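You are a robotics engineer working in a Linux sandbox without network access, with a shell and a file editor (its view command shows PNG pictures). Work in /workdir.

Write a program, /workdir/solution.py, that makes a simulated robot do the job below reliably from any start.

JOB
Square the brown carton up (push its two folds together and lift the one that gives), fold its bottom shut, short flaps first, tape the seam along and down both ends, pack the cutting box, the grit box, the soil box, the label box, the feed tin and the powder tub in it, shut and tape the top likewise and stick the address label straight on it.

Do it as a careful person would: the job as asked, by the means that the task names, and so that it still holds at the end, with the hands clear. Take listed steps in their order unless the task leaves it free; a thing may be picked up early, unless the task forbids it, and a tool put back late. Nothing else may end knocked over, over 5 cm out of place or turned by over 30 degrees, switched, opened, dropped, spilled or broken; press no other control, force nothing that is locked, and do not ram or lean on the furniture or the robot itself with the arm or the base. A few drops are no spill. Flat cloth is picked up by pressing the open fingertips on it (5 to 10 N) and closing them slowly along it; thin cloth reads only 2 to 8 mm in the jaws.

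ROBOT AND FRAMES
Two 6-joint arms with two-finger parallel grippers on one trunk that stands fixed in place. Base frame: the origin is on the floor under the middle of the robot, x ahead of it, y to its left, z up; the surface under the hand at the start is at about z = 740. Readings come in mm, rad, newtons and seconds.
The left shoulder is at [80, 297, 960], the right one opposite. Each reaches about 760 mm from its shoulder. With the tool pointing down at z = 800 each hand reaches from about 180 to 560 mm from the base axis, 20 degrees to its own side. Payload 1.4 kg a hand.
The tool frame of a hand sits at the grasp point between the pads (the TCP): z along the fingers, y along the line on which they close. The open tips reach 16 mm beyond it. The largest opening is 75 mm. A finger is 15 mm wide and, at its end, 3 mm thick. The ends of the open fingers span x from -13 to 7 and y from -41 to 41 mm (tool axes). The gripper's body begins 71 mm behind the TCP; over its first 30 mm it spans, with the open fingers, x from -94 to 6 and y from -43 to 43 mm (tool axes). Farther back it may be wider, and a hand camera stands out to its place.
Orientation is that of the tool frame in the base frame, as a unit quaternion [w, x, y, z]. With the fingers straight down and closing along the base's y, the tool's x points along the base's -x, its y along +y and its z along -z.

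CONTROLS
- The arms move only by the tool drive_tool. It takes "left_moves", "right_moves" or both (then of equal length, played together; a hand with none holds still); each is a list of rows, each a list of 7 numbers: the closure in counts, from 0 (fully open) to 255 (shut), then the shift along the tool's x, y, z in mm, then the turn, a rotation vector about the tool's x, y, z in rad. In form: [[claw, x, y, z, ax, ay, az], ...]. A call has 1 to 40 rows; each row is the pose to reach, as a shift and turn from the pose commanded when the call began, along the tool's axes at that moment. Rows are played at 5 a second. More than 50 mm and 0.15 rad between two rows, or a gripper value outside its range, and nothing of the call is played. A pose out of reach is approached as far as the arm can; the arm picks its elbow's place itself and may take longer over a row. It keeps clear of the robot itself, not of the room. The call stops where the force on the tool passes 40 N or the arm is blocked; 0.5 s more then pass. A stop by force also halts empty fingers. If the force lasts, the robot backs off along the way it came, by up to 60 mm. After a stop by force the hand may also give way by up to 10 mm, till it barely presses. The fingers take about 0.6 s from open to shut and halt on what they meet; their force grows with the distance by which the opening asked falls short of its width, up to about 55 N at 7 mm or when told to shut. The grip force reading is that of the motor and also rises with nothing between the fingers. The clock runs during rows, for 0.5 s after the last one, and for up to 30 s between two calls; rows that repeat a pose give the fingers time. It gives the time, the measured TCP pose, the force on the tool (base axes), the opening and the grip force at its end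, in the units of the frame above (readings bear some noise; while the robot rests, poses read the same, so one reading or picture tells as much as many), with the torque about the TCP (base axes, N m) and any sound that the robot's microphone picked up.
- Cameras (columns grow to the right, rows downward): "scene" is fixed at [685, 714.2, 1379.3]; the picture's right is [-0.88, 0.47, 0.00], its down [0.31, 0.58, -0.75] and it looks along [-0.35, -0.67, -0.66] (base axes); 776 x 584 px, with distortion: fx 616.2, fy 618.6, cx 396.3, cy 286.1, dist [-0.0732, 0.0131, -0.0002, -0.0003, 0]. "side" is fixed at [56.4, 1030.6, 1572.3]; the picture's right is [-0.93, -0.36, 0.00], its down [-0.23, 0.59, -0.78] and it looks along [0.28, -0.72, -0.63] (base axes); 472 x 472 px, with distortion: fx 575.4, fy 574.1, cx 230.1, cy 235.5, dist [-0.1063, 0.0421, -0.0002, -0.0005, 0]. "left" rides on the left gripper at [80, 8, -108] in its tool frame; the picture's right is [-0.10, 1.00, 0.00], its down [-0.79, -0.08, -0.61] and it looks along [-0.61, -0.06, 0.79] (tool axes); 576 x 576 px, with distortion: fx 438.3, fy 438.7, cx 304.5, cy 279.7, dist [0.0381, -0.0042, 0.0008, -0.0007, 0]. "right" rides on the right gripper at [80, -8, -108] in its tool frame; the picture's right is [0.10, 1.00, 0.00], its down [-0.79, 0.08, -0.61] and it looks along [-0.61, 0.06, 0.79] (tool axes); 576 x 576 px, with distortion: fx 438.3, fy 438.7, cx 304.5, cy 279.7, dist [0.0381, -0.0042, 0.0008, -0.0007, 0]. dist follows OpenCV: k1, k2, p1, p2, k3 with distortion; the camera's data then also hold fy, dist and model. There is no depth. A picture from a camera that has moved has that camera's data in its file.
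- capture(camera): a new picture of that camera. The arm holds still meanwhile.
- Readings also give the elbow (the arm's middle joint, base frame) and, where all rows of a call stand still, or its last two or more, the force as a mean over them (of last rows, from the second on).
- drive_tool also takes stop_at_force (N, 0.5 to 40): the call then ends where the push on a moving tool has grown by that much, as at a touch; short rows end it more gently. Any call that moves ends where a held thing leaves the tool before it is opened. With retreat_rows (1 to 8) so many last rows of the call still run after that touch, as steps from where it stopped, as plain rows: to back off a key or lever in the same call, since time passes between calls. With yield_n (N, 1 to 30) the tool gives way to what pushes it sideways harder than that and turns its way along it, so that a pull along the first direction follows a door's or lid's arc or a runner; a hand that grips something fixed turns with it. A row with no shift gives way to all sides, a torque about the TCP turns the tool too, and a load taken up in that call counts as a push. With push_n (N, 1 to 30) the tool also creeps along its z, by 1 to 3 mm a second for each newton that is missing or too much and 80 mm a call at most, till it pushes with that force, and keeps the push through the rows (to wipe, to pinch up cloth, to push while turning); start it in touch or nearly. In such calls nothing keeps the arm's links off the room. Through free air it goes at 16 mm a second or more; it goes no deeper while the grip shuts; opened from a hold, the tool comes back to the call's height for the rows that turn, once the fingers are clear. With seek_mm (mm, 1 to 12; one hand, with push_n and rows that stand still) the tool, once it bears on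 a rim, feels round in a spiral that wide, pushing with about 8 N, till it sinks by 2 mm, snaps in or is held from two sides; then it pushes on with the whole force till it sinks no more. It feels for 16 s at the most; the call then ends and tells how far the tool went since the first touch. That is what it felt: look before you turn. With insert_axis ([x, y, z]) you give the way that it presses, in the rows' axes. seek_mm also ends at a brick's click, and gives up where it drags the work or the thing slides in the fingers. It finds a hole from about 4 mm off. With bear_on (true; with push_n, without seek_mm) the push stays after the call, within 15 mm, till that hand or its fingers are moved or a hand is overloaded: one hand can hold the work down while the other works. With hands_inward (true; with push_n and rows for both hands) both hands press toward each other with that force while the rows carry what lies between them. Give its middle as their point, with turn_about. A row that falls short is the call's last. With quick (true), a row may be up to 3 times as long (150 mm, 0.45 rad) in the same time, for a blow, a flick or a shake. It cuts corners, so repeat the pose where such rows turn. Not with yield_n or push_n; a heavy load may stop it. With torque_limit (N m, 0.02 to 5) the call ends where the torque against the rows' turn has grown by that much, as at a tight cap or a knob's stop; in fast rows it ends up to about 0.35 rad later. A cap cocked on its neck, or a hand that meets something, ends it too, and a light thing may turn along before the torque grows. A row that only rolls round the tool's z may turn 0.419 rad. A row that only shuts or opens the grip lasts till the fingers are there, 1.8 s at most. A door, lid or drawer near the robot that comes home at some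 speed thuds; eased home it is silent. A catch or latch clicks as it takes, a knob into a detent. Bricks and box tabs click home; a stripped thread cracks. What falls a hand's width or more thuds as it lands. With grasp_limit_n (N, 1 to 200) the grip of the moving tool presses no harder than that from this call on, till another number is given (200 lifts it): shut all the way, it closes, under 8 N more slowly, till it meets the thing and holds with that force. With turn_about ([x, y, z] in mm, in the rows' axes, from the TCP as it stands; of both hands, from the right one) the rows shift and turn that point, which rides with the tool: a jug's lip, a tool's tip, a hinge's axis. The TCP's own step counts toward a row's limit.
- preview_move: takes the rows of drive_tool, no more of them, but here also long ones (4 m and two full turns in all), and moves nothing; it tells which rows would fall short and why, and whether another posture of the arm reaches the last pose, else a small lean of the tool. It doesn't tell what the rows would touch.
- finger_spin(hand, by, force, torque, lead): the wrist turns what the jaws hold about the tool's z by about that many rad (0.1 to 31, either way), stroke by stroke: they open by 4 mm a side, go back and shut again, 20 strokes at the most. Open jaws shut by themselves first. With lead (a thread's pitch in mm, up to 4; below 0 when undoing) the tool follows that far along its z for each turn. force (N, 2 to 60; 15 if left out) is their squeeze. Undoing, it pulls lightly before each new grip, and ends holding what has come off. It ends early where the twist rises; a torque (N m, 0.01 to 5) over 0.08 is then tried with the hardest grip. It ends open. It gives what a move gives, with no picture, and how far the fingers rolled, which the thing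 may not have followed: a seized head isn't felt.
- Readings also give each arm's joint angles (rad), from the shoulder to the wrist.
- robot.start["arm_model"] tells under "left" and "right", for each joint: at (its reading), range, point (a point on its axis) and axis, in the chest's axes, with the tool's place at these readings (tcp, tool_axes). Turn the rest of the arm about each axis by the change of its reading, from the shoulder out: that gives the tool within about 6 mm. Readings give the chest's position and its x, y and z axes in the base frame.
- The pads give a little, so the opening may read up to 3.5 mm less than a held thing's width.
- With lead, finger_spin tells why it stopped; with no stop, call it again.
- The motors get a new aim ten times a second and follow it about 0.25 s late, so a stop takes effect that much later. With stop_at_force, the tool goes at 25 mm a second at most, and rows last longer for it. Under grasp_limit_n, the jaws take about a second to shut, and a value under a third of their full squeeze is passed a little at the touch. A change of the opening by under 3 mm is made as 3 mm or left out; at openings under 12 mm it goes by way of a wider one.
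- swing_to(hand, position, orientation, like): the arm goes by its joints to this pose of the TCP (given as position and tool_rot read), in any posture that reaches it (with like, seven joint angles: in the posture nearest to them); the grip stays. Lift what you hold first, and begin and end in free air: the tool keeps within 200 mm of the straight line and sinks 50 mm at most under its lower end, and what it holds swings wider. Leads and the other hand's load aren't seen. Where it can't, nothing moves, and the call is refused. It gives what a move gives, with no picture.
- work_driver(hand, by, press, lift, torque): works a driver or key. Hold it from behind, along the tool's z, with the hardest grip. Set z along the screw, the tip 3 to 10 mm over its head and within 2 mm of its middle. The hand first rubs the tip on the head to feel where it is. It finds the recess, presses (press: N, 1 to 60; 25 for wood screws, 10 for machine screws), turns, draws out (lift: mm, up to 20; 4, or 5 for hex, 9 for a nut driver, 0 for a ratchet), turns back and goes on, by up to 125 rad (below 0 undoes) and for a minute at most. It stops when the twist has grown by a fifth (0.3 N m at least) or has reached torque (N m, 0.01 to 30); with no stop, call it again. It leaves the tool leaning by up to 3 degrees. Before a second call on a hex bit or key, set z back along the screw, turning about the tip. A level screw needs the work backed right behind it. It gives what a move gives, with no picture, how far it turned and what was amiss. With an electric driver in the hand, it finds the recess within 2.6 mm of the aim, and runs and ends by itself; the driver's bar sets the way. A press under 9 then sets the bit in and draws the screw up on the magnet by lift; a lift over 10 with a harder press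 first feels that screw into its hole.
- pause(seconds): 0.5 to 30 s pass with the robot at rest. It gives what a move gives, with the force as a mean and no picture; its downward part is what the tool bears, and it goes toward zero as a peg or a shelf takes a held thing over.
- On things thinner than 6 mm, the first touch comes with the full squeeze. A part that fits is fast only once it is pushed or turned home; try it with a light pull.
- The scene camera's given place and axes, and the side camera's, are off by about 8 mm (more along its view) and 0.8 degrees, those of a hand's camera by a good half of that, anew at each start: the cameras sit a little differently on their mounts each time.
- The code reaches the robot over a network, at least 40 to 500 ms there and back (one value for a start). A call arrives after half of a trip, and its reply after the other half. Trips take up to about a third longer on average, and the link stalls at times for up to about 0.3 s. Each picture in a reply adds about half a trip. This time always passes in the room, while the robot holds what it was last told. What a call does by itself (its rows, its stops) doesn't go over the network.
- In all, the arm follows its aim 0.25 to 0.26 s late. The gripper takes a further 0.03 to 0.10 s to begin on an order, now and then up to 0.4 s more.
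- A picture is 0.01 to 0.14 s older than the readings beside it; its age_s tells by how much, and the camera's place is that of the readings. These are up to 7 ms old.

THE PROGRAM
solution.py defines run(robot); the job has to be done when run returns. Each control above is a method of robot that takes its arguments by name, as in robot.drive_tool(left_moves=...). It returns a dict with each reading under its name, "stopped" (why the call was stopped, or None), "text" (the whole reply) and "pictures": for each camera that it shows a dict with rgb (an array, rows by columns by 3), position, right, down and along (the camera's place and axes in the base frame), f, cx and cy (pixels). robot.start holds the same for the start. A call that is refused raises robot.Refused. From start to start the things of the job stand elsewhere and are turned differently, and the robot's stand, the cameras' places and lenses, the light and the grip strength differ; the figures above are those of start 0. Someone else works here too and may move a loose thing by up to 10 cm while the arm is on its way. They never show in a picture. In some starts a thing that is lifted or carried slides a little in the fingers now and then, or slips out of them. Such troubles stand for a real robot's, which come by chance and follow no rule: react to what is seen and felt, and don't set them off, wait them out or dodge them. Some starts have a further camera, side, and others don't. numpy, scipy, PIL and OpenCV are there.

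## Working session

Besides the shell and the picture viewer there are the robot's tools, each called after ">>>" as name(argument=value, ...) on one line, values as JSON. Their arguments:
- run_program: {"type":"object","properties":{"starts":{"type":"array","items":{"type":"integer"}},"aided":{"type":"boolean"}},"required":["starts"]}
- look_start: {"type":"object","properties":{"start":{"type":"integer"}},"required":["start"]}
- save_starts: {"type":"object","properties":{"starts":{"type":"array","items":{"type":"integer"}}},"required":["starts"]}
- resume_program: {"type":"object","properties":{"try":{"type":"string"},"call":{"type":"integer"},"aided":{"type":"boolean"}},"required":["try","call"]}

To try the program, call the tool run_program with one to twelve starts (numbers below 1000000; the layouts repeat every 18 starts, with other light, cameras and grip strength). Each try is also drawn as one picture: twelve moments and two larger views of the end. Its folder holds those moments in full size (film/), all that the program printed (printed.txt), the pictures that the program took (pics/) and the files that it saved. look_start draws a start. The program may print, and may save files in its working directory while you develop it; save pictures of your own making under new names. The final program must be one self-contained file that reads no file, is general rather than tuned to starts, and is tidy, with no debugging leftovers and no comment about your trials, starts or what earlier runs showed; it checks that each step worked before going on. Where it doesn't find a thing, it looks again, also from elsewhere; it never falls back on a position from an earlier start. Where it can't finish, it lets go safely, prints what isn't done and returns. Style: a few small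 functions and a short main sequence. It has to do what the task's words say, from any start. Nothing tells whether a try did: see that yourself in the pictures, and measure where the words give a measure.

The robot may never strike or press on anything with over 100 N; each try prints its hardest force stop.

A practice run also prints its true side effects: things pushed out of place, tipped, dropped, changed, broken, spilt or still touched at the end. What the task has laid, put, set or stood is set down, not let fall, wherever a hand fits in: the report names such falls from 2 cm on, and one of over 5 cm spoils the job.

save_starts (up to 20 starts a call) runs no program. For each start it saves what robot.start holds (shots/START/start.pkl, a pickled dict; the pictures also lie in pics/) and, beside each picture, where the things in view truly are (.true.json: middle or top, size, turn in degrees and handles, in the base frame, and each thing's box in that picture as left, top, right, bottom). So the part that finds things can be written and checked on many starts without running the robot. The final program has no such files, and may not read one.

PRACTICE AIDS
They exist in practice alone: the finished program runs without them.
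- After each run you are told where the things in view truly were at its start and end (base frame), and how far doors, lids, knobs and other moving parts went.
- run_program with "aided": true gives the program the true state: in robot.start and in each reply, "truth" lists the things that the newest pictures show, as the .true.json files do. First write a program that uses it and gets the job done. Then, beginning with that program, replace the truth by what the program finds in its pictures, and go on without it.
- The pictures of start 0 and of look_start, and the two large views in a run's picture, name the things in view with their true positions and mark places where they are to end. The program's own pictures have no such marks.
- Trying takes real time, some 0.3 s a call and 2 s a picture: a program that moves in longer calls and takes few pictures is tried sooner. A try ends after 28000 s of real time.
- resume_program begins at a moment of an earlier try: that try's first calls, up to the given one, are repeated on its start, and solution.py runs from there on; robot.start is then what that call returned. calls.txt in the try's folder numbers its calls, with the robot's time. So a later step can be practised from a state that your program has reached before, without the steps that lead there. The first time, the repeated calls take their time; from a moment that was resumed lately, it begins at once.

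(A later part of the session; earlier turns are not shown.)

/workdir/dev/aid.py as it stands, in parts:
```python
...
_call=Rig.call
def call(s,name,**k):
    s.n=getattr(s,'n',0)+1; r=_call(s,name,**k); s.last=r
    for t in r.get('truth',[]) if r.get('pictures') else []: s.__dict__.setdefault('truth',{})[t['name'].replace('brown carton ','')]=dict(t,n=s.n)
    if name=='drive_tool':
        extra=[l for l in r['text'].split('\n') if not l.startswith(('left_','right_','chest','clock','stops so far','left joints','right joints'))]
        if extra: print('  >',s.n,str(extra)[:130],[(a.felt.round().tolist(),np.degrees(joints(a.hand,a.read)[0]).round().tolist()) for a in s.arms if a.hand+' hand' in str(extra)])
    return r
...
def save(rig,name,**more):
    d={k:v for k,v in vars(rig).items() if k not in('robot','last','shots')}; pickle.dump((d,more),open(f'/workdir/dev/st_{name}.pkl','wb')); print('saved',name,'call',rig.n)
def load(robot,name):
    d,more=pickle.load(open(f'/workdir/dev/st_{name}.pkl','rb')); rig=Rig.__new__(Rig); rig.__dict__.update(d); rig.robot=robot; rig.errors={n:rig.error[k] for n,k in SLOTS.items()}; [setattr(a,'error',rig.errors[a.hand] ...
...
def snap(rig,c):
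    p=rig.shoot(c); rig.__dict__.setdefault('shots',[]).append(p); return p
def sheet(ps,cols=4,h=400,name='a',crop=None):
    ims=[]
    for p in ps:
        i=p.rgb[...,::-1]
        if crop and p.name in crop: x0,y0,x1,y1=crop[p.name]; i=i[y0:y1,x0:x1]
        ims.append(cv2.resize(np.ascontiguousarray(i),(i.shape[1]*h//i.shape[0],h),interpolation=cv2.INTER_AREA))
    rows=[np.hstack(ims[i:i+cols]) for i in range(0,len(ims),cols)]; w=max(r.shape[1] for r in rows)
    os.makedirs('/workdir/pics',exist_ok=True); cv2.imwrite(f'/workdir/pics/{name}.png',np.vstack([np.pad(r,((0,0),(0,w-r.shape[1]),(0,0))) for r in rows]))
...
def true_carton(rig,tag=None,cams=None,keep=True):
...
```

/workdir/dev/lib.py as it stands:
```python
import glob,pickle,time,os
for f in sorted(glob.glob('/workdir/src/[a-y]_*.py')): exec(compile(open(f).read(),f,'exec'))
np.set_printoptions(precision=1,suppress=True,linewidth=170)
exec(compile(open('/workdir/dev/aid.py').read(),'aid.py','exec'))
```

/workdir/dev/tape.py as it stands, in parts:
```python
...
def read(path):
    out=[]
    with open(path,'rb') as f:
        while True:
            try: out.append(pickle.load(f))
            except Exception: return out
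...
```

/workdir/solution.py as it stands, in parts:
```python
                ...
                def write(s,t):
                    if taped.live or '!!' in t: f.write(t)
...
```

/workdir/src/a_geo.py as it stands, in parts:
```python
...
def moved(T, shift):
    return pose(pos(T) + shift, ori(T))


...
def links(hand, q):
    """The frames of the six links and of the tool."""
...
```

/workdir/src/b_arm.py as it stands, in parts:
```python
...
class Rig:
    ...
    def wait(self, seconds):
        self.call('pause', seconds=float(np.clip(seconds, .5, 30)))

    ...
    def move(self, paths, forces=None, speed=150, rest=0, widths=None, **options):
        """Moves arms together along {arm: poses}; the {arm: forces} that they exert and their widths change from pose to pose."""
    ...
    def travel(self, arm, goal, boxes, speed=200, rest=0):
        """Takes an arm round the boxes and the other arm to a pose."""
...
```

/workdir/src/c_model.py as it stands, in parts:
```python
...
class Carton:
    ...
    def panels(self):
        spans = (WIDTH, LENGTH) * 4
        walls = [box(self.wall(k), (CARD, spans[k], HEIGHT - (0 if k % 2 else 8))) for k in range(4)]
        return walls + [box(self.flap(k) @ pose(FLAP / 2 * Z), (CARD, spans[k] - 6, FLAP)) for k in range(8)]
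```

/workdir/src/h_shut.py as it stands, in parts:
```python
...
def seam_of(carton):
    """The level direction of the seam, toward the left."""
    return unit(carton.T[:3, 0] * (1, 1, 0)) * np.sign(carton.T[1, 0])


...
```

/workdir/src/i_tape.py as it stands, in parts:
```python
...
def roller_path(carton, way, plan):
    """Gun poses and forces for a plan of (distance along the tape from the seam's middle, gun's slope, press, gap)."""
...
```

View /workdir/pics/a.png

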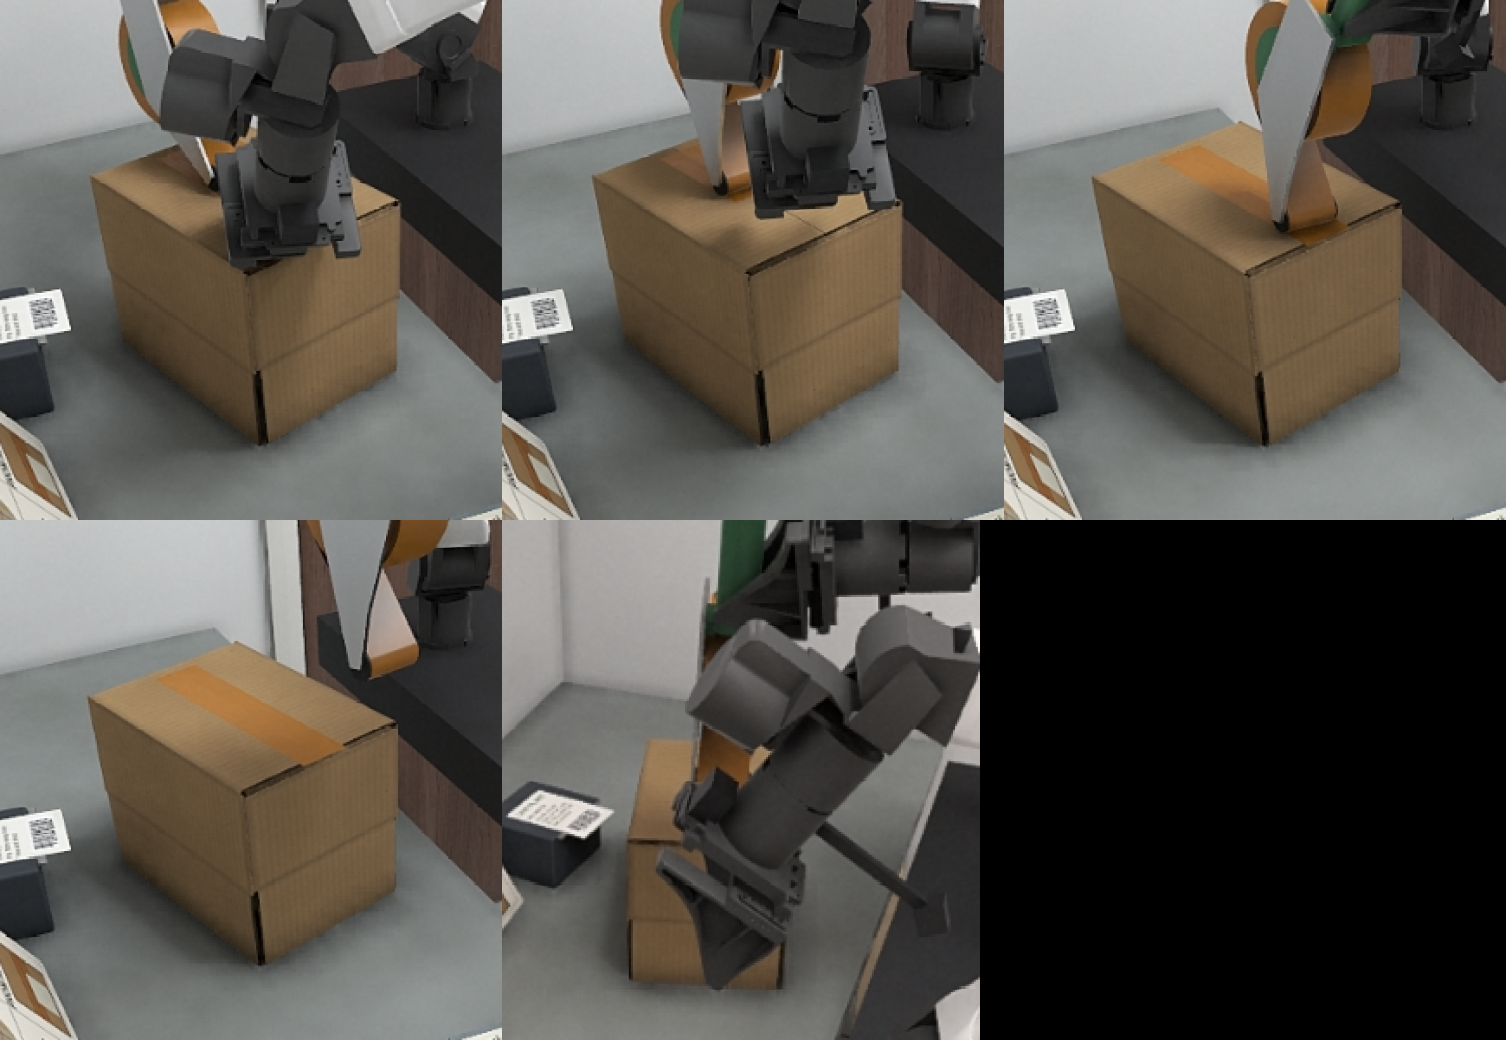

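```bash
cd /workdir; cat > dev/exp.py <<'E'
from lib import *
REPLAY=False
def run(robot):
    rig,m=load(robot,'half'); c=m.c; room=m.room; l,r=rig.arms
    way=seam_of(c); H=LENGTH/2+CARD; ac=np.cross(way,Z)
    def heard(): return ' '.join(x for x in rig.last.get('text','').split('\n') if 'heard' in x)
    def go(plan,lat=0,wait=0):
        P,F=roller_path(c,way,plan); P=moved(P,(lat+8)*ac+2*Z)
        for p,T,f in zip(plan,P,F):
            s=rig.move({r:T},{r:f},speed=40); h=heard()
            if wait: rig.wait(wait); h+=' | '+heard()
            q=pos(r.T@inv(TAPING_GRIP))-pos(c.T); print(p,f's{q@way:.0f} z{q[2]:.1f}',r.felt.round(),h)
            if 'snap' in h: return
    import lib; old=Rig.call
    def quiet(s,name,**k): s.n+=1; s.last=lib._call(s,name,**k); return s.last
    Rig.call=quiet
    rig.move({l:[l.aim,moved(l.aim,60*Z+30*way)]},{l:0*Z}); rig.travel(l,links('left',np.radians([40,-35,112,70,0,0]))[-1],room+c.panels())
    print('lift'); go([(-10,60,5,0)]+[(-10,60,0,g) for g in (2,5,9,14,20,28,40,60)],wait=2)
    print('hops'); s=0
    for hop in (8,16,24,34):
        go([(s,60,0,6),(s,60,4,0),(s+10,60,4,0),(s+10,60,0,6)]); s+=10+hop
    go([(s,60,0,6),(s,60,4,0),(s,60,0,60)]); snap(rig,'scene')
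    print('light'); go([(-110,70,0,30),(-110,70,0,3),(-110,70,.3,0),(-75,70,.3,0),(-75,70,1,0),(-40,70,1,0),(-40,65,2,0),(-5,65,2,0),(-5,60,3,0),(30,60,3,0),(30,60,4,0),(65,60,4,0),(65,60,0,80)],lat=56)
    rig.move({r:moved(r.aim,-150*X*0+60*Z-100*way)}); snap(rig,'scene'); snap(rig,'side')
    sheet(rig.shots,3,520,crop={'side':(170,30,370,230),'scene':(190,70,430,310)})
E
rm -f dev/log*
```

```text
(no output)
```

>>> resume_program(try="067_start0", call=148, aided=true)

```text
start 0: the program ran to its end; ended at 286 s after 44 calls; force stops 0; side effects: pk gun is still touched; picture: runs/069_start0/film.png
truly, at the start (base frame, mm): brown carton middle [429.0, 21.0, 742.0], turned -90.0 degrees; cutting box middle [272.0, 385.0, 760.0], turned 95.0 degrees; brown carton inside top [384.0, 21.0, 828.0], turned -90.0 degrees; grit box middle [316.0, 240.0, 759.0], turned 174.0 degrees; soil box middle [412.0, 363.0, 760.0], turned -18.0 degrees; label box middle [443.0, 209.0, 752.0], turned 26.0 degrees; feed tin middle [526.0, 367.0, 759.0], turned 14.0 degrees; powder tub middle [561.0, 184.0, 760.0], turned 93.0 degrees; address label middle [611.0, -191.0, 815.0], turned -98.0 degrees; brown carton front bottom flap middle [335.0, 22.0, 742.0], turned to 0.0 degrees (shut 90.0, open 0.0); brown carton left bottom flap middle [339.0, 57.0, 749.0], turned to 0.0 degrees (shut 90.0, open 0.0); brown carton back bottom flap middle [334.0, -148.0, 752.0], turned to 0.0 degrees (shut 90.0, open 0.0); brown carton left wall middle [429.0, 56.0, 749.0], turned to 2.0 degrees (shut 90.0, open 0.0); brown carton back wall middle [428.0, -149.0, 752.0], turned to 178.0 degrees (shut 90.0, open 0.0); brown carton left top flap middle [519.0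, 56.0, 749.0], turned to 0.0 degrees (shut 90.0, open 0.0); brown carton front top flap middle [523.0, 21.0, 742.0], turned to 0.0 degrees (shut 90.0, open 0.0)
truly, at the end (base frame, mm): brown carton middle [301.0, -148.0, 876.0], turned -75.0 degrees; cutting box middle [272.0, 385.0, 760.0], turned 95.0 degrees; brown carton inside top [385.0, -126.0, 921.0], turned -75.0 degrees; grit box middle [316.0, 240.0, 759.0], turned 174.0 degrees; soil box middle [412.0, 363.0, 760.0], turned -18.0 degrees; label box middle [443.0, 209.0, 752.0], turned 26.0 degrees; feed tin middle [526.0, 367.0, 759.0], turned 14.0 degrees; powder tub middle [561.0, 184.0, 760.0], turned 93.0 degrees; address label middle [611.0, -191.0, 815.0], turned -98.0 degrees; green tape gun middle [488.0, -309.0, 1189.0], turned -67.0 degrees; brown carton back bottom flap middle [427.0, -114.0, 927.0], turned to 90.2 degrees (shut 90.0, open 0.0); brown carton front bottom flap middle [343.0, -137.0, 927.0], turned to 90.6 degrees (shut 90.0, open 0.0); brown carton back wall middle [469.0, -103.0, 876.0], turned to 89.7 degrees (shut 90.0, open 0.0); brown carton left bottom flap middle [365.0, -49.0, 919.0], turned to 95.9 degrees (shut 90.0, open 0.0)
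truly, parts that move: brown carton front bottom flap turns from 90 (shut) to 0 (open) degrees: 0 at the start, 0 to 90.7 on the way, 90.6 at the end; brown carton left bottom flap turns from 90 (shut) to 0 (open) degrees: 0 at the start, 0 to 96.7 on the way, 95.9 at the end; brown carton back bottom flap turns from 90 (shut) to 0 (open) degrees: 0 at the start, 0 to 90.3 on the way, 90.2 at the end; brown carton left wall turns from 90 (shut) to 0 (open) degrees: 2 at the start, 2 to 90.3 on the way, 90.3 at the end; brown carton back wall turns from 90 (shut) to 0 (open) degrees: 178 at the start, 89.7 to 178 on the way, 89.7 at the end; brown carton left top flap turns from 90 (shut) to 0 (open) degrees: 0 at the start, 0 to 0 on the way, 0 at the end; brown carton front top flap turns from 90 (shut) to 0 (open) degrees: 0 at the start, 0 to 0 on the way, 0 at the end; brown carton back top flap turns from 90 (shut) to 0 (open) degrees: 0.1 at the start, 0.1 to 0.2 on the way, 0.2 at the end
```

```bash
cd /workdir; cat dev/log*.txt
```

```text
tape 091241_6850 replays 0
lift
(-10, 60, 5, 0) s-6 z66.6 [-1. -3. -2.]  | 
(-10, 60, 0, 2) s-9 z71.1 [-1. -1. -6.]  | 
(-10, 60, 0, 5) s-9 z74.9 [-0. -1. -5.]  | 
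(-10, 60, 0, 9) s-10 z77.8 [ 1. -0. -5.]  | 
(-10, 60, 0, 14) s-9 z84.9 [ 1. -0. -6.]  | 
(-10, 60, 0, 20) s-8 z91.1 [ 0. -0. -7.]  | 
(-10, 60, 0, 28) s-8 z97.9 [ 0. -1. -6.]  | 
(-10, 60, 0, 40) s-8 z109.6 [ 0. -0. -6.]  | 
(-10, 60, 0, 60) s-10 z130.0 [-1. -2. -6.]  | 
hops
(0, 60, 0, 6) s-0 z77.2 [ 1. -1. -3.] 
(0, 60, 4, 0) s4 z66.4 [0. 1. 2.] heard: rip
(10, 60, 4, 0) s10 z66.4 [-1. -5. -2.] 
(10, 60, 0, 6) s13 z75.7 [ 0.  0. -4.] 
(18, 60, 0, 6) s17 z71.0 [-2. -2. -6.] 
(18, 60, 4, 0) s23 z66.6 [ 2. -1.  1.] heard: rip
(28, 60, 4, 0) s27 z66.9 [ 0. -3. -3.] 
(28, 60, 0, 6) s27 z71.7 [-1. -2. -6.] 
(44, 60, 0, 6) s44 z73.5 [-0. -3. -6.] 
(44, 60, 4, 0) s48 z67.1 [-0.  1.  2.] heard: rip
(54, 60, 4, 0) s51 z67.3 [-0. -3. -0.] 
(54, 60, 0, 6) s53 z72.5 [ 0. -2. -7.] 
(78, 60, 0, 6) s79 z73.8 [-0. -3. -5.] 
(78, 60, 4, 0) s83 z67.5 [1. 1. 3.] heard: rip
(88, 60, 4, 0) s87 z67.8 [ 1. -5. -2.] 
(88, 60, 0, 6) s88 z71.9 [-1. -4. -7.] 
(122, 60, 0, 6) s123 z75.5 [-1. -5. -6.] 
(122, 60, 4, 0) s132 z54.4 [ 0.  0. -2.] 
(122, 60, 0, 60) s127 z126.1 [-0. -3. -7.] 
light
(-110, 70, 0, 30) s-111 z102.7 [-1. -1. -4.] heard: snap
```

View /workdir/pics/a.png

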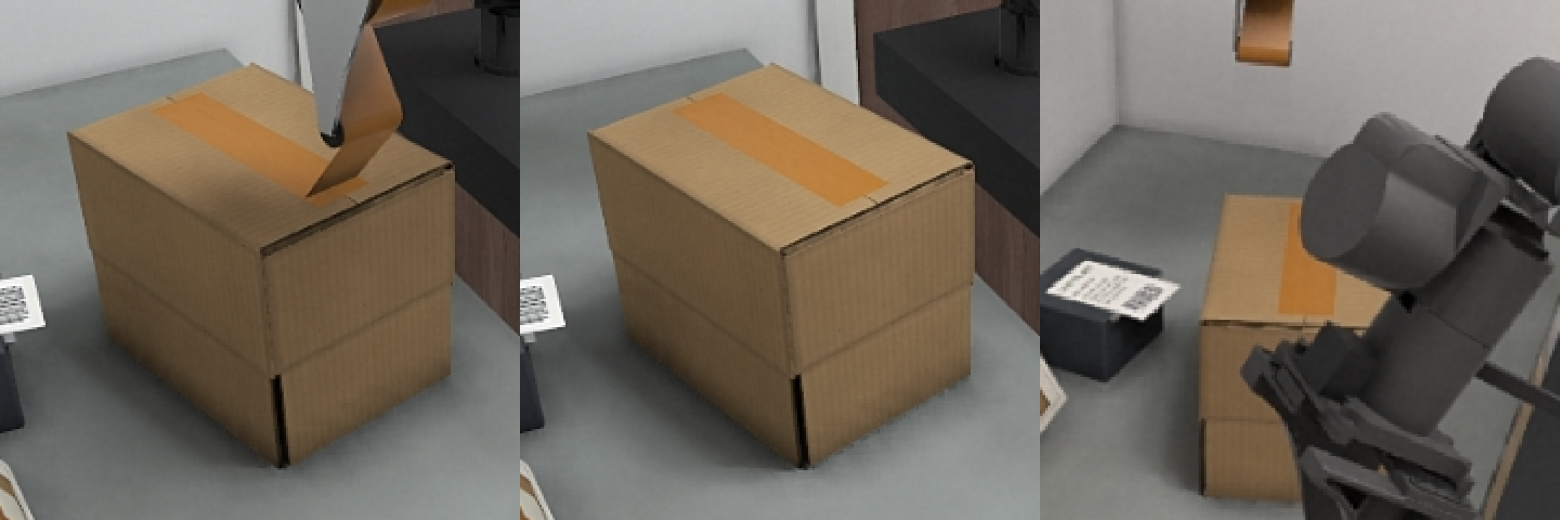

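```bash
cd /workdir; cat > dev/exp.py <<'E'
from lib import *
REPLAY=False
def run(robot):
    rig,m=load(robot,'half'); c=m.c; room=m.room; l,r=rig.arms
    way=seam_of(c); H=LENGTH/2+CARD; ac=np.cross(way,Z)
    def heard(): return ' '.join(x for x in rig.last.get('text','').split('\n') if 'heard' in x)
    def go(plan,lat=0,see=False):
        P,F=roller_path(c,way,plan); P=moved(P,(lat+8)*ac+2*Z)
        for p,T,f in zip(plan,P,F):
            s=rig.move({r:T},{r:f},speed=40); h=heard()
            q=pos(r.T@inv(TAPING_GRIP))-pos(c.T); print(p,f's{q@way:.0f} z{q[2]:.1f}',r.felt.round(),h,(pos(true_carton(rig,None,['scene'],keep=False).T)-pos(c.T)).round() if see else '')
    import lib; old=Rig.call
    def quiet(s,name,**k): s.n+=1; s.last=lib._call(s,name,**k); return s.last
    Rig.call=quiet
    rig.move({l:[l.aim,moved(l.aim,60*Z+30*way)]},{l:0*Z}); rig.travel(l,links('left',np.radians([60,-35,112,70,0,0]))[-1],room+c.panels())
    go([(20,60,5,0),(H-30,40,5,0),(H-10,35,3,0),(H-10,35,0,3),(H+10,35,0,5),(H+28,35,0,4)]); save(rig,'round',c=c,room=room,gun=m.gun,home=m.home)
    go([(H+28,35,.6,0),(H+40,35,1,0),(H+55,35,1.6,0),(H+70,35,2.2,0),(H+70,35,0,10)],see=True); snap(rig,'scene')
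    go([(H+70,45,0,10),(H+70,55,0,15),(H+70,65,0,15),(H+70,75,0,20),(H+60,70,0,50),(H+20,70,0,90),(H,70,0,90)]); c=true_carton(rig,None,['scene'])
    print('light'); go([(-110,70,0,60),(-110,70,0,3),(-110,70,.3,0),(-75,70,.3,0),(-75,70,1,0),(-40,70,1,0),(-40,65,2,0),(-5,65,2,0),(-5,60,3,0),(30,60,3,0),(30,60,4,0),(65,60,4,0),(65,60,0,80)],lat=56)
    rig.move({r:moved(r.aim,-150*X*0+60*Z-100*way)}); snap(rig,'scene')
    sheet(rig.shots,3,520,crop={'side':(170,30,370,230),'scene':(190,70,430,310)})
E
rm -f dev/log*
```

```text
(no output)
```

>>> resume_program(try="067_start0", call=148, aided=true)

```text
start 0: the program ran to its end; ended at 233 s after 10 calls; force stops 0; side effects: pk gun is still touched; picture: runs/070_start0/film.png
truly, at the start (base frame, mm): brown carton middle [429.0, 21.0, 742.0], turned -90.0 degrees; cutting box middle [272.0, 385.0, 760.0], turned 95.0 degrees; brown carton inside top [384.0, 21.0, 828.0], turned -90.0 degrees; grit box middle [316.0, 240.0, 759.0], turned 174.0 degrees; soil box middle [412.0, 363.0, 760.0], turned -18.0 degrees; label box middle [443.0, 209.0, 752.0], turned 26.0 degrees; feed tin middle [526.0, 367.0, 759.0], turned 14.0 degrees; powder tub middle [561.0, 184.0, 760.0], turned 93.0 degrees; address label middle [611.0, -191.0, 815.0], turned -98.0 degrees; brown carton front bottom flap middle [335.0, 22.0, 742.0], turned to 0.0 degrees (shut 90.0, open 0.0); brown carton left bottom flap middle [339.0, 57.0, 749.0], turned to 0.0 degrees (shut 90.0, open 0.0); brown carton back bottom flap middle [334.0, -148.0, 752.0], turned to 0.0 degrees (shut 90.0, open 0.0); brown carton left wall middle [429.0, 56.0, 749.0], turned to 2.0 degrees (shut 90.0, open 0.0); brown carton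 back wall middle [428.0, -149.0, 752.0], turned to 178.0 degrees (shut 90.0, open 0.0); brown carton left top flap middle [519.0, 56.0, 749.0], turned to 0.0 degrees (shut 90.0, open 0.0); brown carton front top flap middle [523.0, 21.0, 742.0], turned to 0.0 degrees (shut 90.0, open 0.0)
truly, at the end (base frame, mm): brown carton middle [301.0, -149.0, 876.0], turned -75.0 degrees; cutting box middle [272.0, 385.0, 760.0], turned 95.0 degrees; brown carton inside top [385.0, -127.0, 921.0], turned -75.0 degrees; grit box middle [316.0, 240.0, 759.0], turned 174.0 degrees; soil box middle [412.0, 363.0, 760.0], turned -18.0 degrees; label box middle [443.0, 209.0, 752.0], turned 26.0 degrees; feed tin middle [526.0, 367.0, 759.0], turned 14.0 degrees; powder tub middle [561.0, 184.0, 760.0], turned 93.0 degrees; address label middle [611.0, -191.0, 815.0], turned -98.0 degrees; green tape gun middle [328.0, 94.0, 1038.0], turned -74.0 degrees; brown carton left wall middle [355.0, -8.0, 876.0], turned to 90.3 degrees (shut 90.0, open 0.0); brown carton left bottom flap middle [366.0, -50.0, 919.0], turned to 96.1 degrees (shut 90.0, open 0.0); brown carton back bottom flap middle [427.0, -115.0, 927.0], turned to 90.2 degrees (shut 90.0, open 0.0); brown carton left top flap middle [355.0, -8.0, 787.0], turned to 0.0 degrees (shut 90.0, open 0.0); brown carton front bottom flap middle [343.0, -138.0, 927.0], turned to 90.7 degrees (shut 90.0, open 0.0); brown carton back wall middle [469.0, -104.0, 876.0], turned to 89.7 degrees (shut 90.0, open 0.0)
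truly, parts that move: brown carton front bottom flap turns from 90 (shut) to 0 (open) degrees: 0 at the start, 0 to 90.7 on the way, 90.7 at the end; brown carton left bottom flap turns from 90 (shut) to 0 (open) degrees: 0 at the start, 0 to 96.7 on the way, 96.1 at the end; brown carton back bottom flap turns from 90 (shut) to 0 (open) degrees: 0 at the start, 0 to 90.2 on the way, 90.2 at the end; brown carton left wall turns from 90 (shut) to 0 (open) degrees: 2 at the start, 2 to 90.3 on the way, 90.3 at the end; brown carton back wall turns from 90 (shut) to 0 (open) degrees: 178 at the start, 89.7 to 178 on the way, 89.7 at the end; brown carton left top flap turns from 90 (shut) to 0 (open) degrees: 0 at the start, 0 to 0 on the way, 0 at the end; brown carton front top flap turns from 90 (shut) to 0 (open) degrees: 0 at the start, 0 to 0 on the way, 0 at the end; brown carton back top flap turns from 90 (shut) to 0 (open) degrees: 0.1 at the start, 0.1 to 0.1 on the way, 0.1 at the end
aid.py:54: RuntimeWarning: Mean of empty slice.
  P,Q=A(P),A(Q); R=Rotation.align_vectors(Q-Q.mean(0),P-P.mean(0))[0].as_matrix(); c.T=pose(Q.mean(0)-R@P.mean(0),R); return c
  ret = ret.dtype.type(ret / rcount)
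```

```bash
cd /workdir; cat dev/log*.txt
```

```text
tape 091511_6850 replays 0
(20, 60, 5, 0) s17 z66.8 [-1. -2. -2.] heard: rip 
(93.5, 40, 5, 0) s89 z67.4 [-1. -5. -1.] heard: rip, rip 
(113.5, 35, 3, 0) s110 z67.9 [-2. -7. -2.]  
(113.5, 35, 0, 3) s110 z71.7 [ 0. -2. -5.]  
(133.5, 35, 0, 5) s134 z70.7 [-0. -4. -5.]  
(151.5, 35, 0, 4) s139 z50.4 [ 1.  2. -2.]  
saved round call 156
Traceback (most recent call last):
  File "solution.py", line 12, in run
    with contextlib.redirect_stdout(Out()): exp.run(taped)
                                            ~~~~~~~^^^^^^^
  File "/workdir/dev/exp.py", line 17, in run
    go([(H+28,35,.6,0),(H+40,35,1,0),(H+55,35,1.6,0),(H+70,35,2.2,0),(H+70,35,0,10)],see=True); snap(rig,'scene')
    ~~^^^^^^^^^^^^^^^^^^^^^^^^^^^^^^^^^^^^^^^^^^^^^^^^^^^^^^^^^^^^^^^^^^^^^^^^^^^^^^^^^^^^^^^^
  File "/workdir/dev/exp.py", line 11, in go
    q=pos(r.T@inv(TAPING_GRIP))-pos(c.T); print(p,f's{q@way:.0f} z{q[2]:.1f}',r.felt.round(),h,(pos(true_carton(rig,None,['scene'],keep=False).T)-pos(c.T)).round() if see else '')
                                                                                                    ~~~~~~~~~~~^^^^^^^^^^^^^^^^^^^^^^^^^^^^^^^
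  File "aid.py", line 59, in true_carton
    t={k:v for k,v in rig.truth.items() if v['n']>n or not cams}; c=truth_carton(t)
                                                                    ~~~~~~~~~~~~^^^
  File "aid.py", line 54, in truth_carton
    P,Q=A(P),A(Q); R=Rotation.align_vectors(Q-Q.mean(0),P-P.mean(0))[0].as_matrix(); c.T=pose(Q.mean(0)-R@P.mean(0),R); return c
                     ~~~~~~~~~~~~~~~~~~~~~~^^^^^^^^^^^^^^^^^^^^^^^^^
  File "scipy/spatial/transform/_rotation.pyx", line 3510, in scipy.spatial.transform._rotation.Rotation.align_vectors
ValueError: Expected input `a` to have shape (3,) or (N, 3), got (0,)
```

View /workdir/pics/a.png

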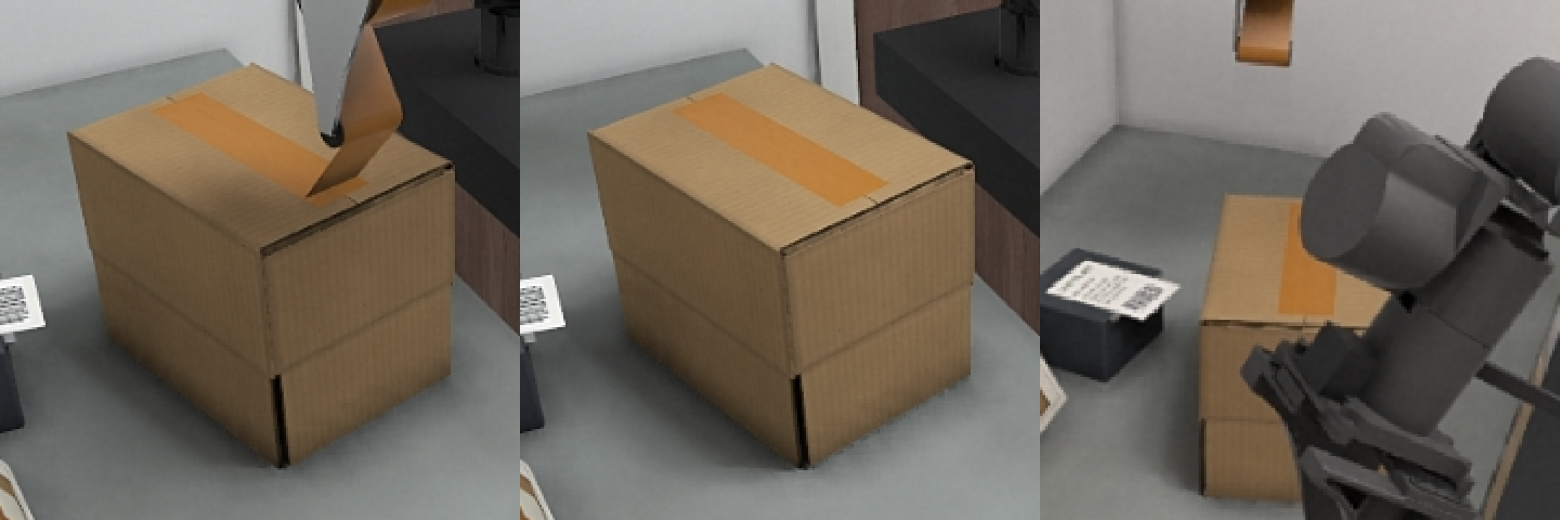

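```bash
cd /workdir; python - <<'E'
s=open('dev/aid.py').read()
s=s.replace("if name=='drive_tool':","if name=='drive_tool' and not getattr(s,'hush',False):")
s+='''
def heard(rig): return ' '.join(x[7:] for x in rig.last.get('text','').split('\\n') if x.startswith('heard'))+(' STOP '+str(rig.last['stopped']) if rig.last.get('stopped') else '')
_sheet=sheet
try: os.remove('/workdir/pics/a.png')
except OSError: pass
'''
s=s.replace("_sheet=sheet\ntry: os.remove('/workdir/pics/a.png')\nexcept OSError: pass\n","")
open('dev/aid.py','w').write(s)
E
cat > dev/exp.py <<'E'
from lib import *
REPLAY=False
def run(robot):
    rig,m=load(robot,'round'); c=m.c; room=m.room; l,r=rig.arms; rig.hush=True
    way=seam_of(c); H=LENGTH/2+CARD; ac=np.cross(way,Z); c=true_carton(rig,'c',['scene'])
    def go(plan,lat=0,see=False):
        P,F=roller_path(c,way,plan); P=moved(P,(lat+8)*ac+2*Z)
        for p,T,f in zip(plan,P,F):
            s=rig.move({r:T},{r:f},speed=40); h=heard(rig)
            q=pos(r.T@inv(TAPING_GRIP))-pos(c.T); print(p,f's{q@way:.0f} z{q[2]:.1f}',r.felt.round(),h,(pos(true_carton(rig,None,['scene'],keep=False).T)-pos(c.T)).round() if see else '')
    go([(H+28,35,.6,0),(H+40,35,1,0),(H+55,35,1.6,0),(H+70,35,2.2,0),(H+70,35,0,10)],see=True); snap(rig,'scene')
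    go([(H+70,45,0,10),(H+70,55,0,15),(H+70,65,0,15),(H+70,75,0,20),(H+60,70,0,50),(H+20,70,0,90),(H,70,0,90)]); c=true_carton(rig,None,['scene'])
    print('light'); go([(-110,70,0,60),(-110,70,0,3),(-110,70,.3,0),(-75,70,.3,0),(-75,70,1,0),(-40,70,1,0),(-40,65,2,0),(-5,65,2,0),(-5,60,3,0),(30,60,3,0),(30,60,4,0),(65,60,4,0),(65,60,0,80)],lat=56)
    rig.move({r:moved(r.aim,-150*X*0+60*Z-100*way)}); snap(rig,'scene')
    sheet(rig.shots[1:],3,520,crop={'side':(170,30,370,230),'scene':(190,70,430,310)})
E
rm -f dev/log* pics/a.png
```

```text
(no output)
```

>>> resume_program(try="070_start0", call=156, aided=true)

```text
start 0: the program ran to its end; ended at 278 s after 35 calls; force stops 0; side effects: pk gun is still touched; picture: runs/071_start0/film.png
truly, at the start (base frame, mm): brown carton middle [429.0, 21.0, 742.0], turned -90.0 degrees; cutting box middle [272.0, 385.0, 760.0], turned 95.0 degrees; brown carton inside top [384.0, 21.0, 828.0], turned -90.0 degrees; grit box middle [316.0, 240.0, 759.0], turned 174.0 degrees; soil box middle [412.0, 363.0, 760.0], turned -18.0 degrees; label box middle [443.0, 209.0, 752.0], turned 26.0 degrees; feed tin middle [526.0, 367.0, 759.0], turned 14.0 degrees; powder tub middle [561.0, 184.0, 760.0], turned 93.0 degrees; address label middle [611.0, -191.0, 815.0], turned -98.0 degrees; brown carton front bottom flap middle [335.0, 22.0, 742.0], turned to 0.0 degrees (shut 90.0, open 0.0); brown carton left bottom flap middle [339.0, 57.0, 749.0], turned to 0.0 degrees (shut 90.0, open 0.0); brown carton back bottom flap middle [334.0, -148.0, 752.0], turned to 0.0 degrees (shut 90.0, open 0.0); brown carton left wall middle [429.0, 56.0, 749.0], turned to 2.0 degrees (shut 90.0, open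 0.0); brown carton back wall middle [428.0, -149.0, 752.0], turned to 178.0 degrees (shut 90.0, open 0.0); brown carton left top flap middle [519.0, 56.0, 749.0], turned to 0.0 degrees (shut 90.0, open 0.0); brown carton front top flap middle [523.0, 21.0, 742.0], turned to 0.0 degrees (shut 90.0, open 0.0)
truly, at the end (base frame, mm): brown carton middle [300.0, -169.0, 876.0], turned -76.0 degrees; cutting box middle [272.0, 385.0, 760.0], turned 95.0 degrees; brown carton inside top [384.0, -148.0, 921.0], turned -76.0 degrees; grit box middle [316.0, 240.0, 759.0], turned 174.0 degrees; soil box middle [412.0, 363.0, 760.0], turned -18.0 degrees; label box middle [443.0, 209.0, 752.0], turned 26.0 degrees; feed tin middle [526.0, 367.0, 759.0], turned 14.0 degrees; powder tub middle [561.0, 184.0, 760.0], turned 93.0 degrees; address label middle [611.0, -191.0, 815.0], turned -98.0 degrees; green tape gun middle [439.0, -136.0, 1231.0], turned -69.0 degrees; brown carton back bottom flap middle [426.0, -136.0, 927.0], turned to 90.2 degrees (shut 90.0, open 0.0); brown carton left bottom flap middle [365.0, -71.0, 920.0], turned to 94.1 degrees (shut 90.0, open 0.0); brown carton front bottom flap middle [342.0, -159.0, 927.0], turned to 90.5 degrees (shut 90.0, open 0.0); brown carton back wall middle [468.0, -126.0, 876.0], turned to 89.7 degrees (shut 90.0, open 0.0); brown carton left wall middle [354.0, -29.0, 876.0], turned to 90.3 degrees (shut 90.0, open 0.0)
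truly, parts that move: brown carton front bottom flap turns from 90 (shut) to 0 (open) degrees: 0 at the start, 0 to 90.7 on the way, 90.5 at the end; brown carton left bottom flap turns from 90 (shut) to 0 (open) degrees: 0 at the start, 0 to 96.7 on the way, 94.1 at the end; brown carton back bottom flap turns from 90 (shut) to 0 (open) degrees: 0 at the start, 0 to 90.2 on the way, 90.2 at the end; brown carton left wall turns from 90 (shut) to 0 (open) degrees: 2 at the start, 2 to 90.3 on the way, 90.3 at the end; brown carton back wall turns from 90 (shut) to 0 (open) degrees: 178 at the start, 89.7 to 178 on the way, 89.7 at the end; brown carton left top flap turns from 90 (shut) to 0 (open) degrees: 0 at the start, 0 to 0 on the way, 0 at the end; brown carton front top flap turns from 90 (shut) to 0 (open) degrees: 0 at the start, 0 to 0 on the way, 0 at the end; brown carton back top flap turns from 90 (shut) to 0 (open) degrees: 0.1 at the start, 0.1 to 0.1 on the way, 0.1 at the end
```

```bash
cd /workdir; cat dev/log*.txt
```

```text
tape 091633_0 replays 0
c [157 232s] at [ 385. -123.  876.] x [ 25. -97.  -0.] z [ -0.  -0. 100.] corner 90 [98. 90. 96. 91.  0.  0.  0.  1.]
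(151.5, 35, 0.6, 0) s130 z48.3 [ 1.  7. -3.]  [-0. -4.  0.]
(163.5, 35, 1, 0) s126 z47.1 [-1.  4. -1.] rip [ 1. -8. -0.]
(178.5, 35, 1.6, 0) s118 z46.0 [-0.  1.  2.]  [  1. -17.   0.]
(193.5, 35, 2.2, 0) s112 z44.2 [0. 3. 3.]  [ -1. -25.  -0.]
(193.5, 35, 0, 10) s139 z9.3 [ 0. -4. -5.]  [ -1. -25.  -0.]
(193.5, 45, 0, 10) s147 z4.5 [ 2.  4. -5.]  
(193.5, 55, 0, 15) s152 z5.2 [ 1.  1. -4.]  
(193.5, 65, 0, 15) s153 z4.1 [ 1.  5. -5.]  
(193.5, 75, 0, 20) s160 z5.9 [ 1.  3. -5.]  
(183.5, 70, 0, 50) s187 z17.8 [ 0. -3. -6.] snap 
(143.5, 70, 0, 90) s228 z58.0 [-0. -5. -6.]  
(123.5, 70, 0, 90) s126 z157.6 [-1. -1. -7.]  
light
(-110, 70, 0, 60) s-111 z128.8 [-1.  1. -4.]  
(-110, 70, 0, 3) s-111 z72.1 [ 2.  1. -2.]  
(-110, 70, 0.3, 0) s-111 z70.2 [ 0.  2. -3.]  
(-75, 70, 0.3, 0) s-74 z65.7 [-4. -3. -7.]  
(-75, 70, 1, 0) s-73 z65.8 [ 1. -0. -4.]  
(-40, 70, 1, 0) s-39 z65.2 [-2. -3. -6.]  
(-40, 65, 2, 0) s-39 z64.9 [-1. -2. -3.]  
(-5, 65, 2, 0) s-7 z65.6 [-2. -2. -3.]  
(-5, 60, 3, 0) s-5 z65.5 [-2. -2. -3.]  
(30, 60, 3, 0) s30 z66.0 [-0. -2. -3.]  
(30, 60, 4, 0) s30 z66.2 [-1. -3. -1.]  
(65, 60, 4, 0) s63 z66.8 [-1. -3. -2.]  
(65, 60, 0, 80) s67 z148.5 [-3. -4. -8.]  
```

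View /workdir/pics/a.png

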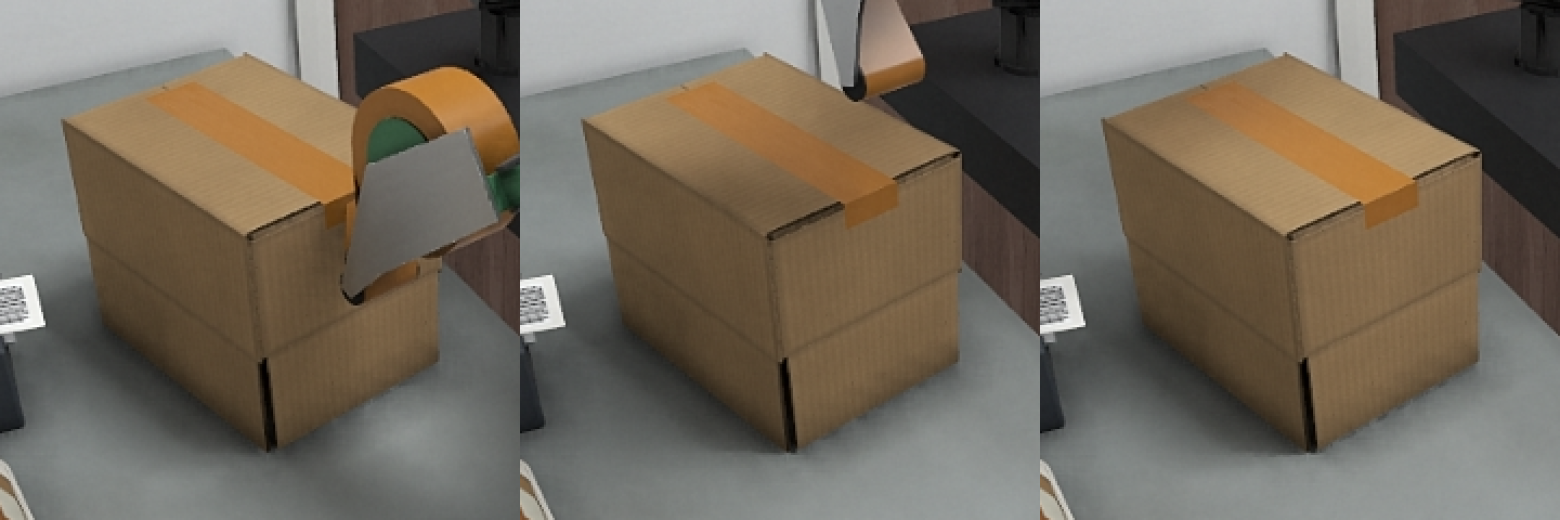

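```bash
cd /workdir; python - <<'E'
import cv2,glob,numpy as np
f=sorted(glob.glob('/workdir/runs/071_start0/pics/*scene.png')); print(len(f))
ims=[cv2.resize(cv2.imread(x)[110:230,315:435],None,fx=4.3,fy=4.3,interpolation=cv2.INTER_CUBIC) for x in f[:6]]
cv2.imwrite('/workdir/pics/a.png',np.vstack([np.hstack(ims[0:3]),np.hstack(ims[3:6])]))
E
```

```text
9
```

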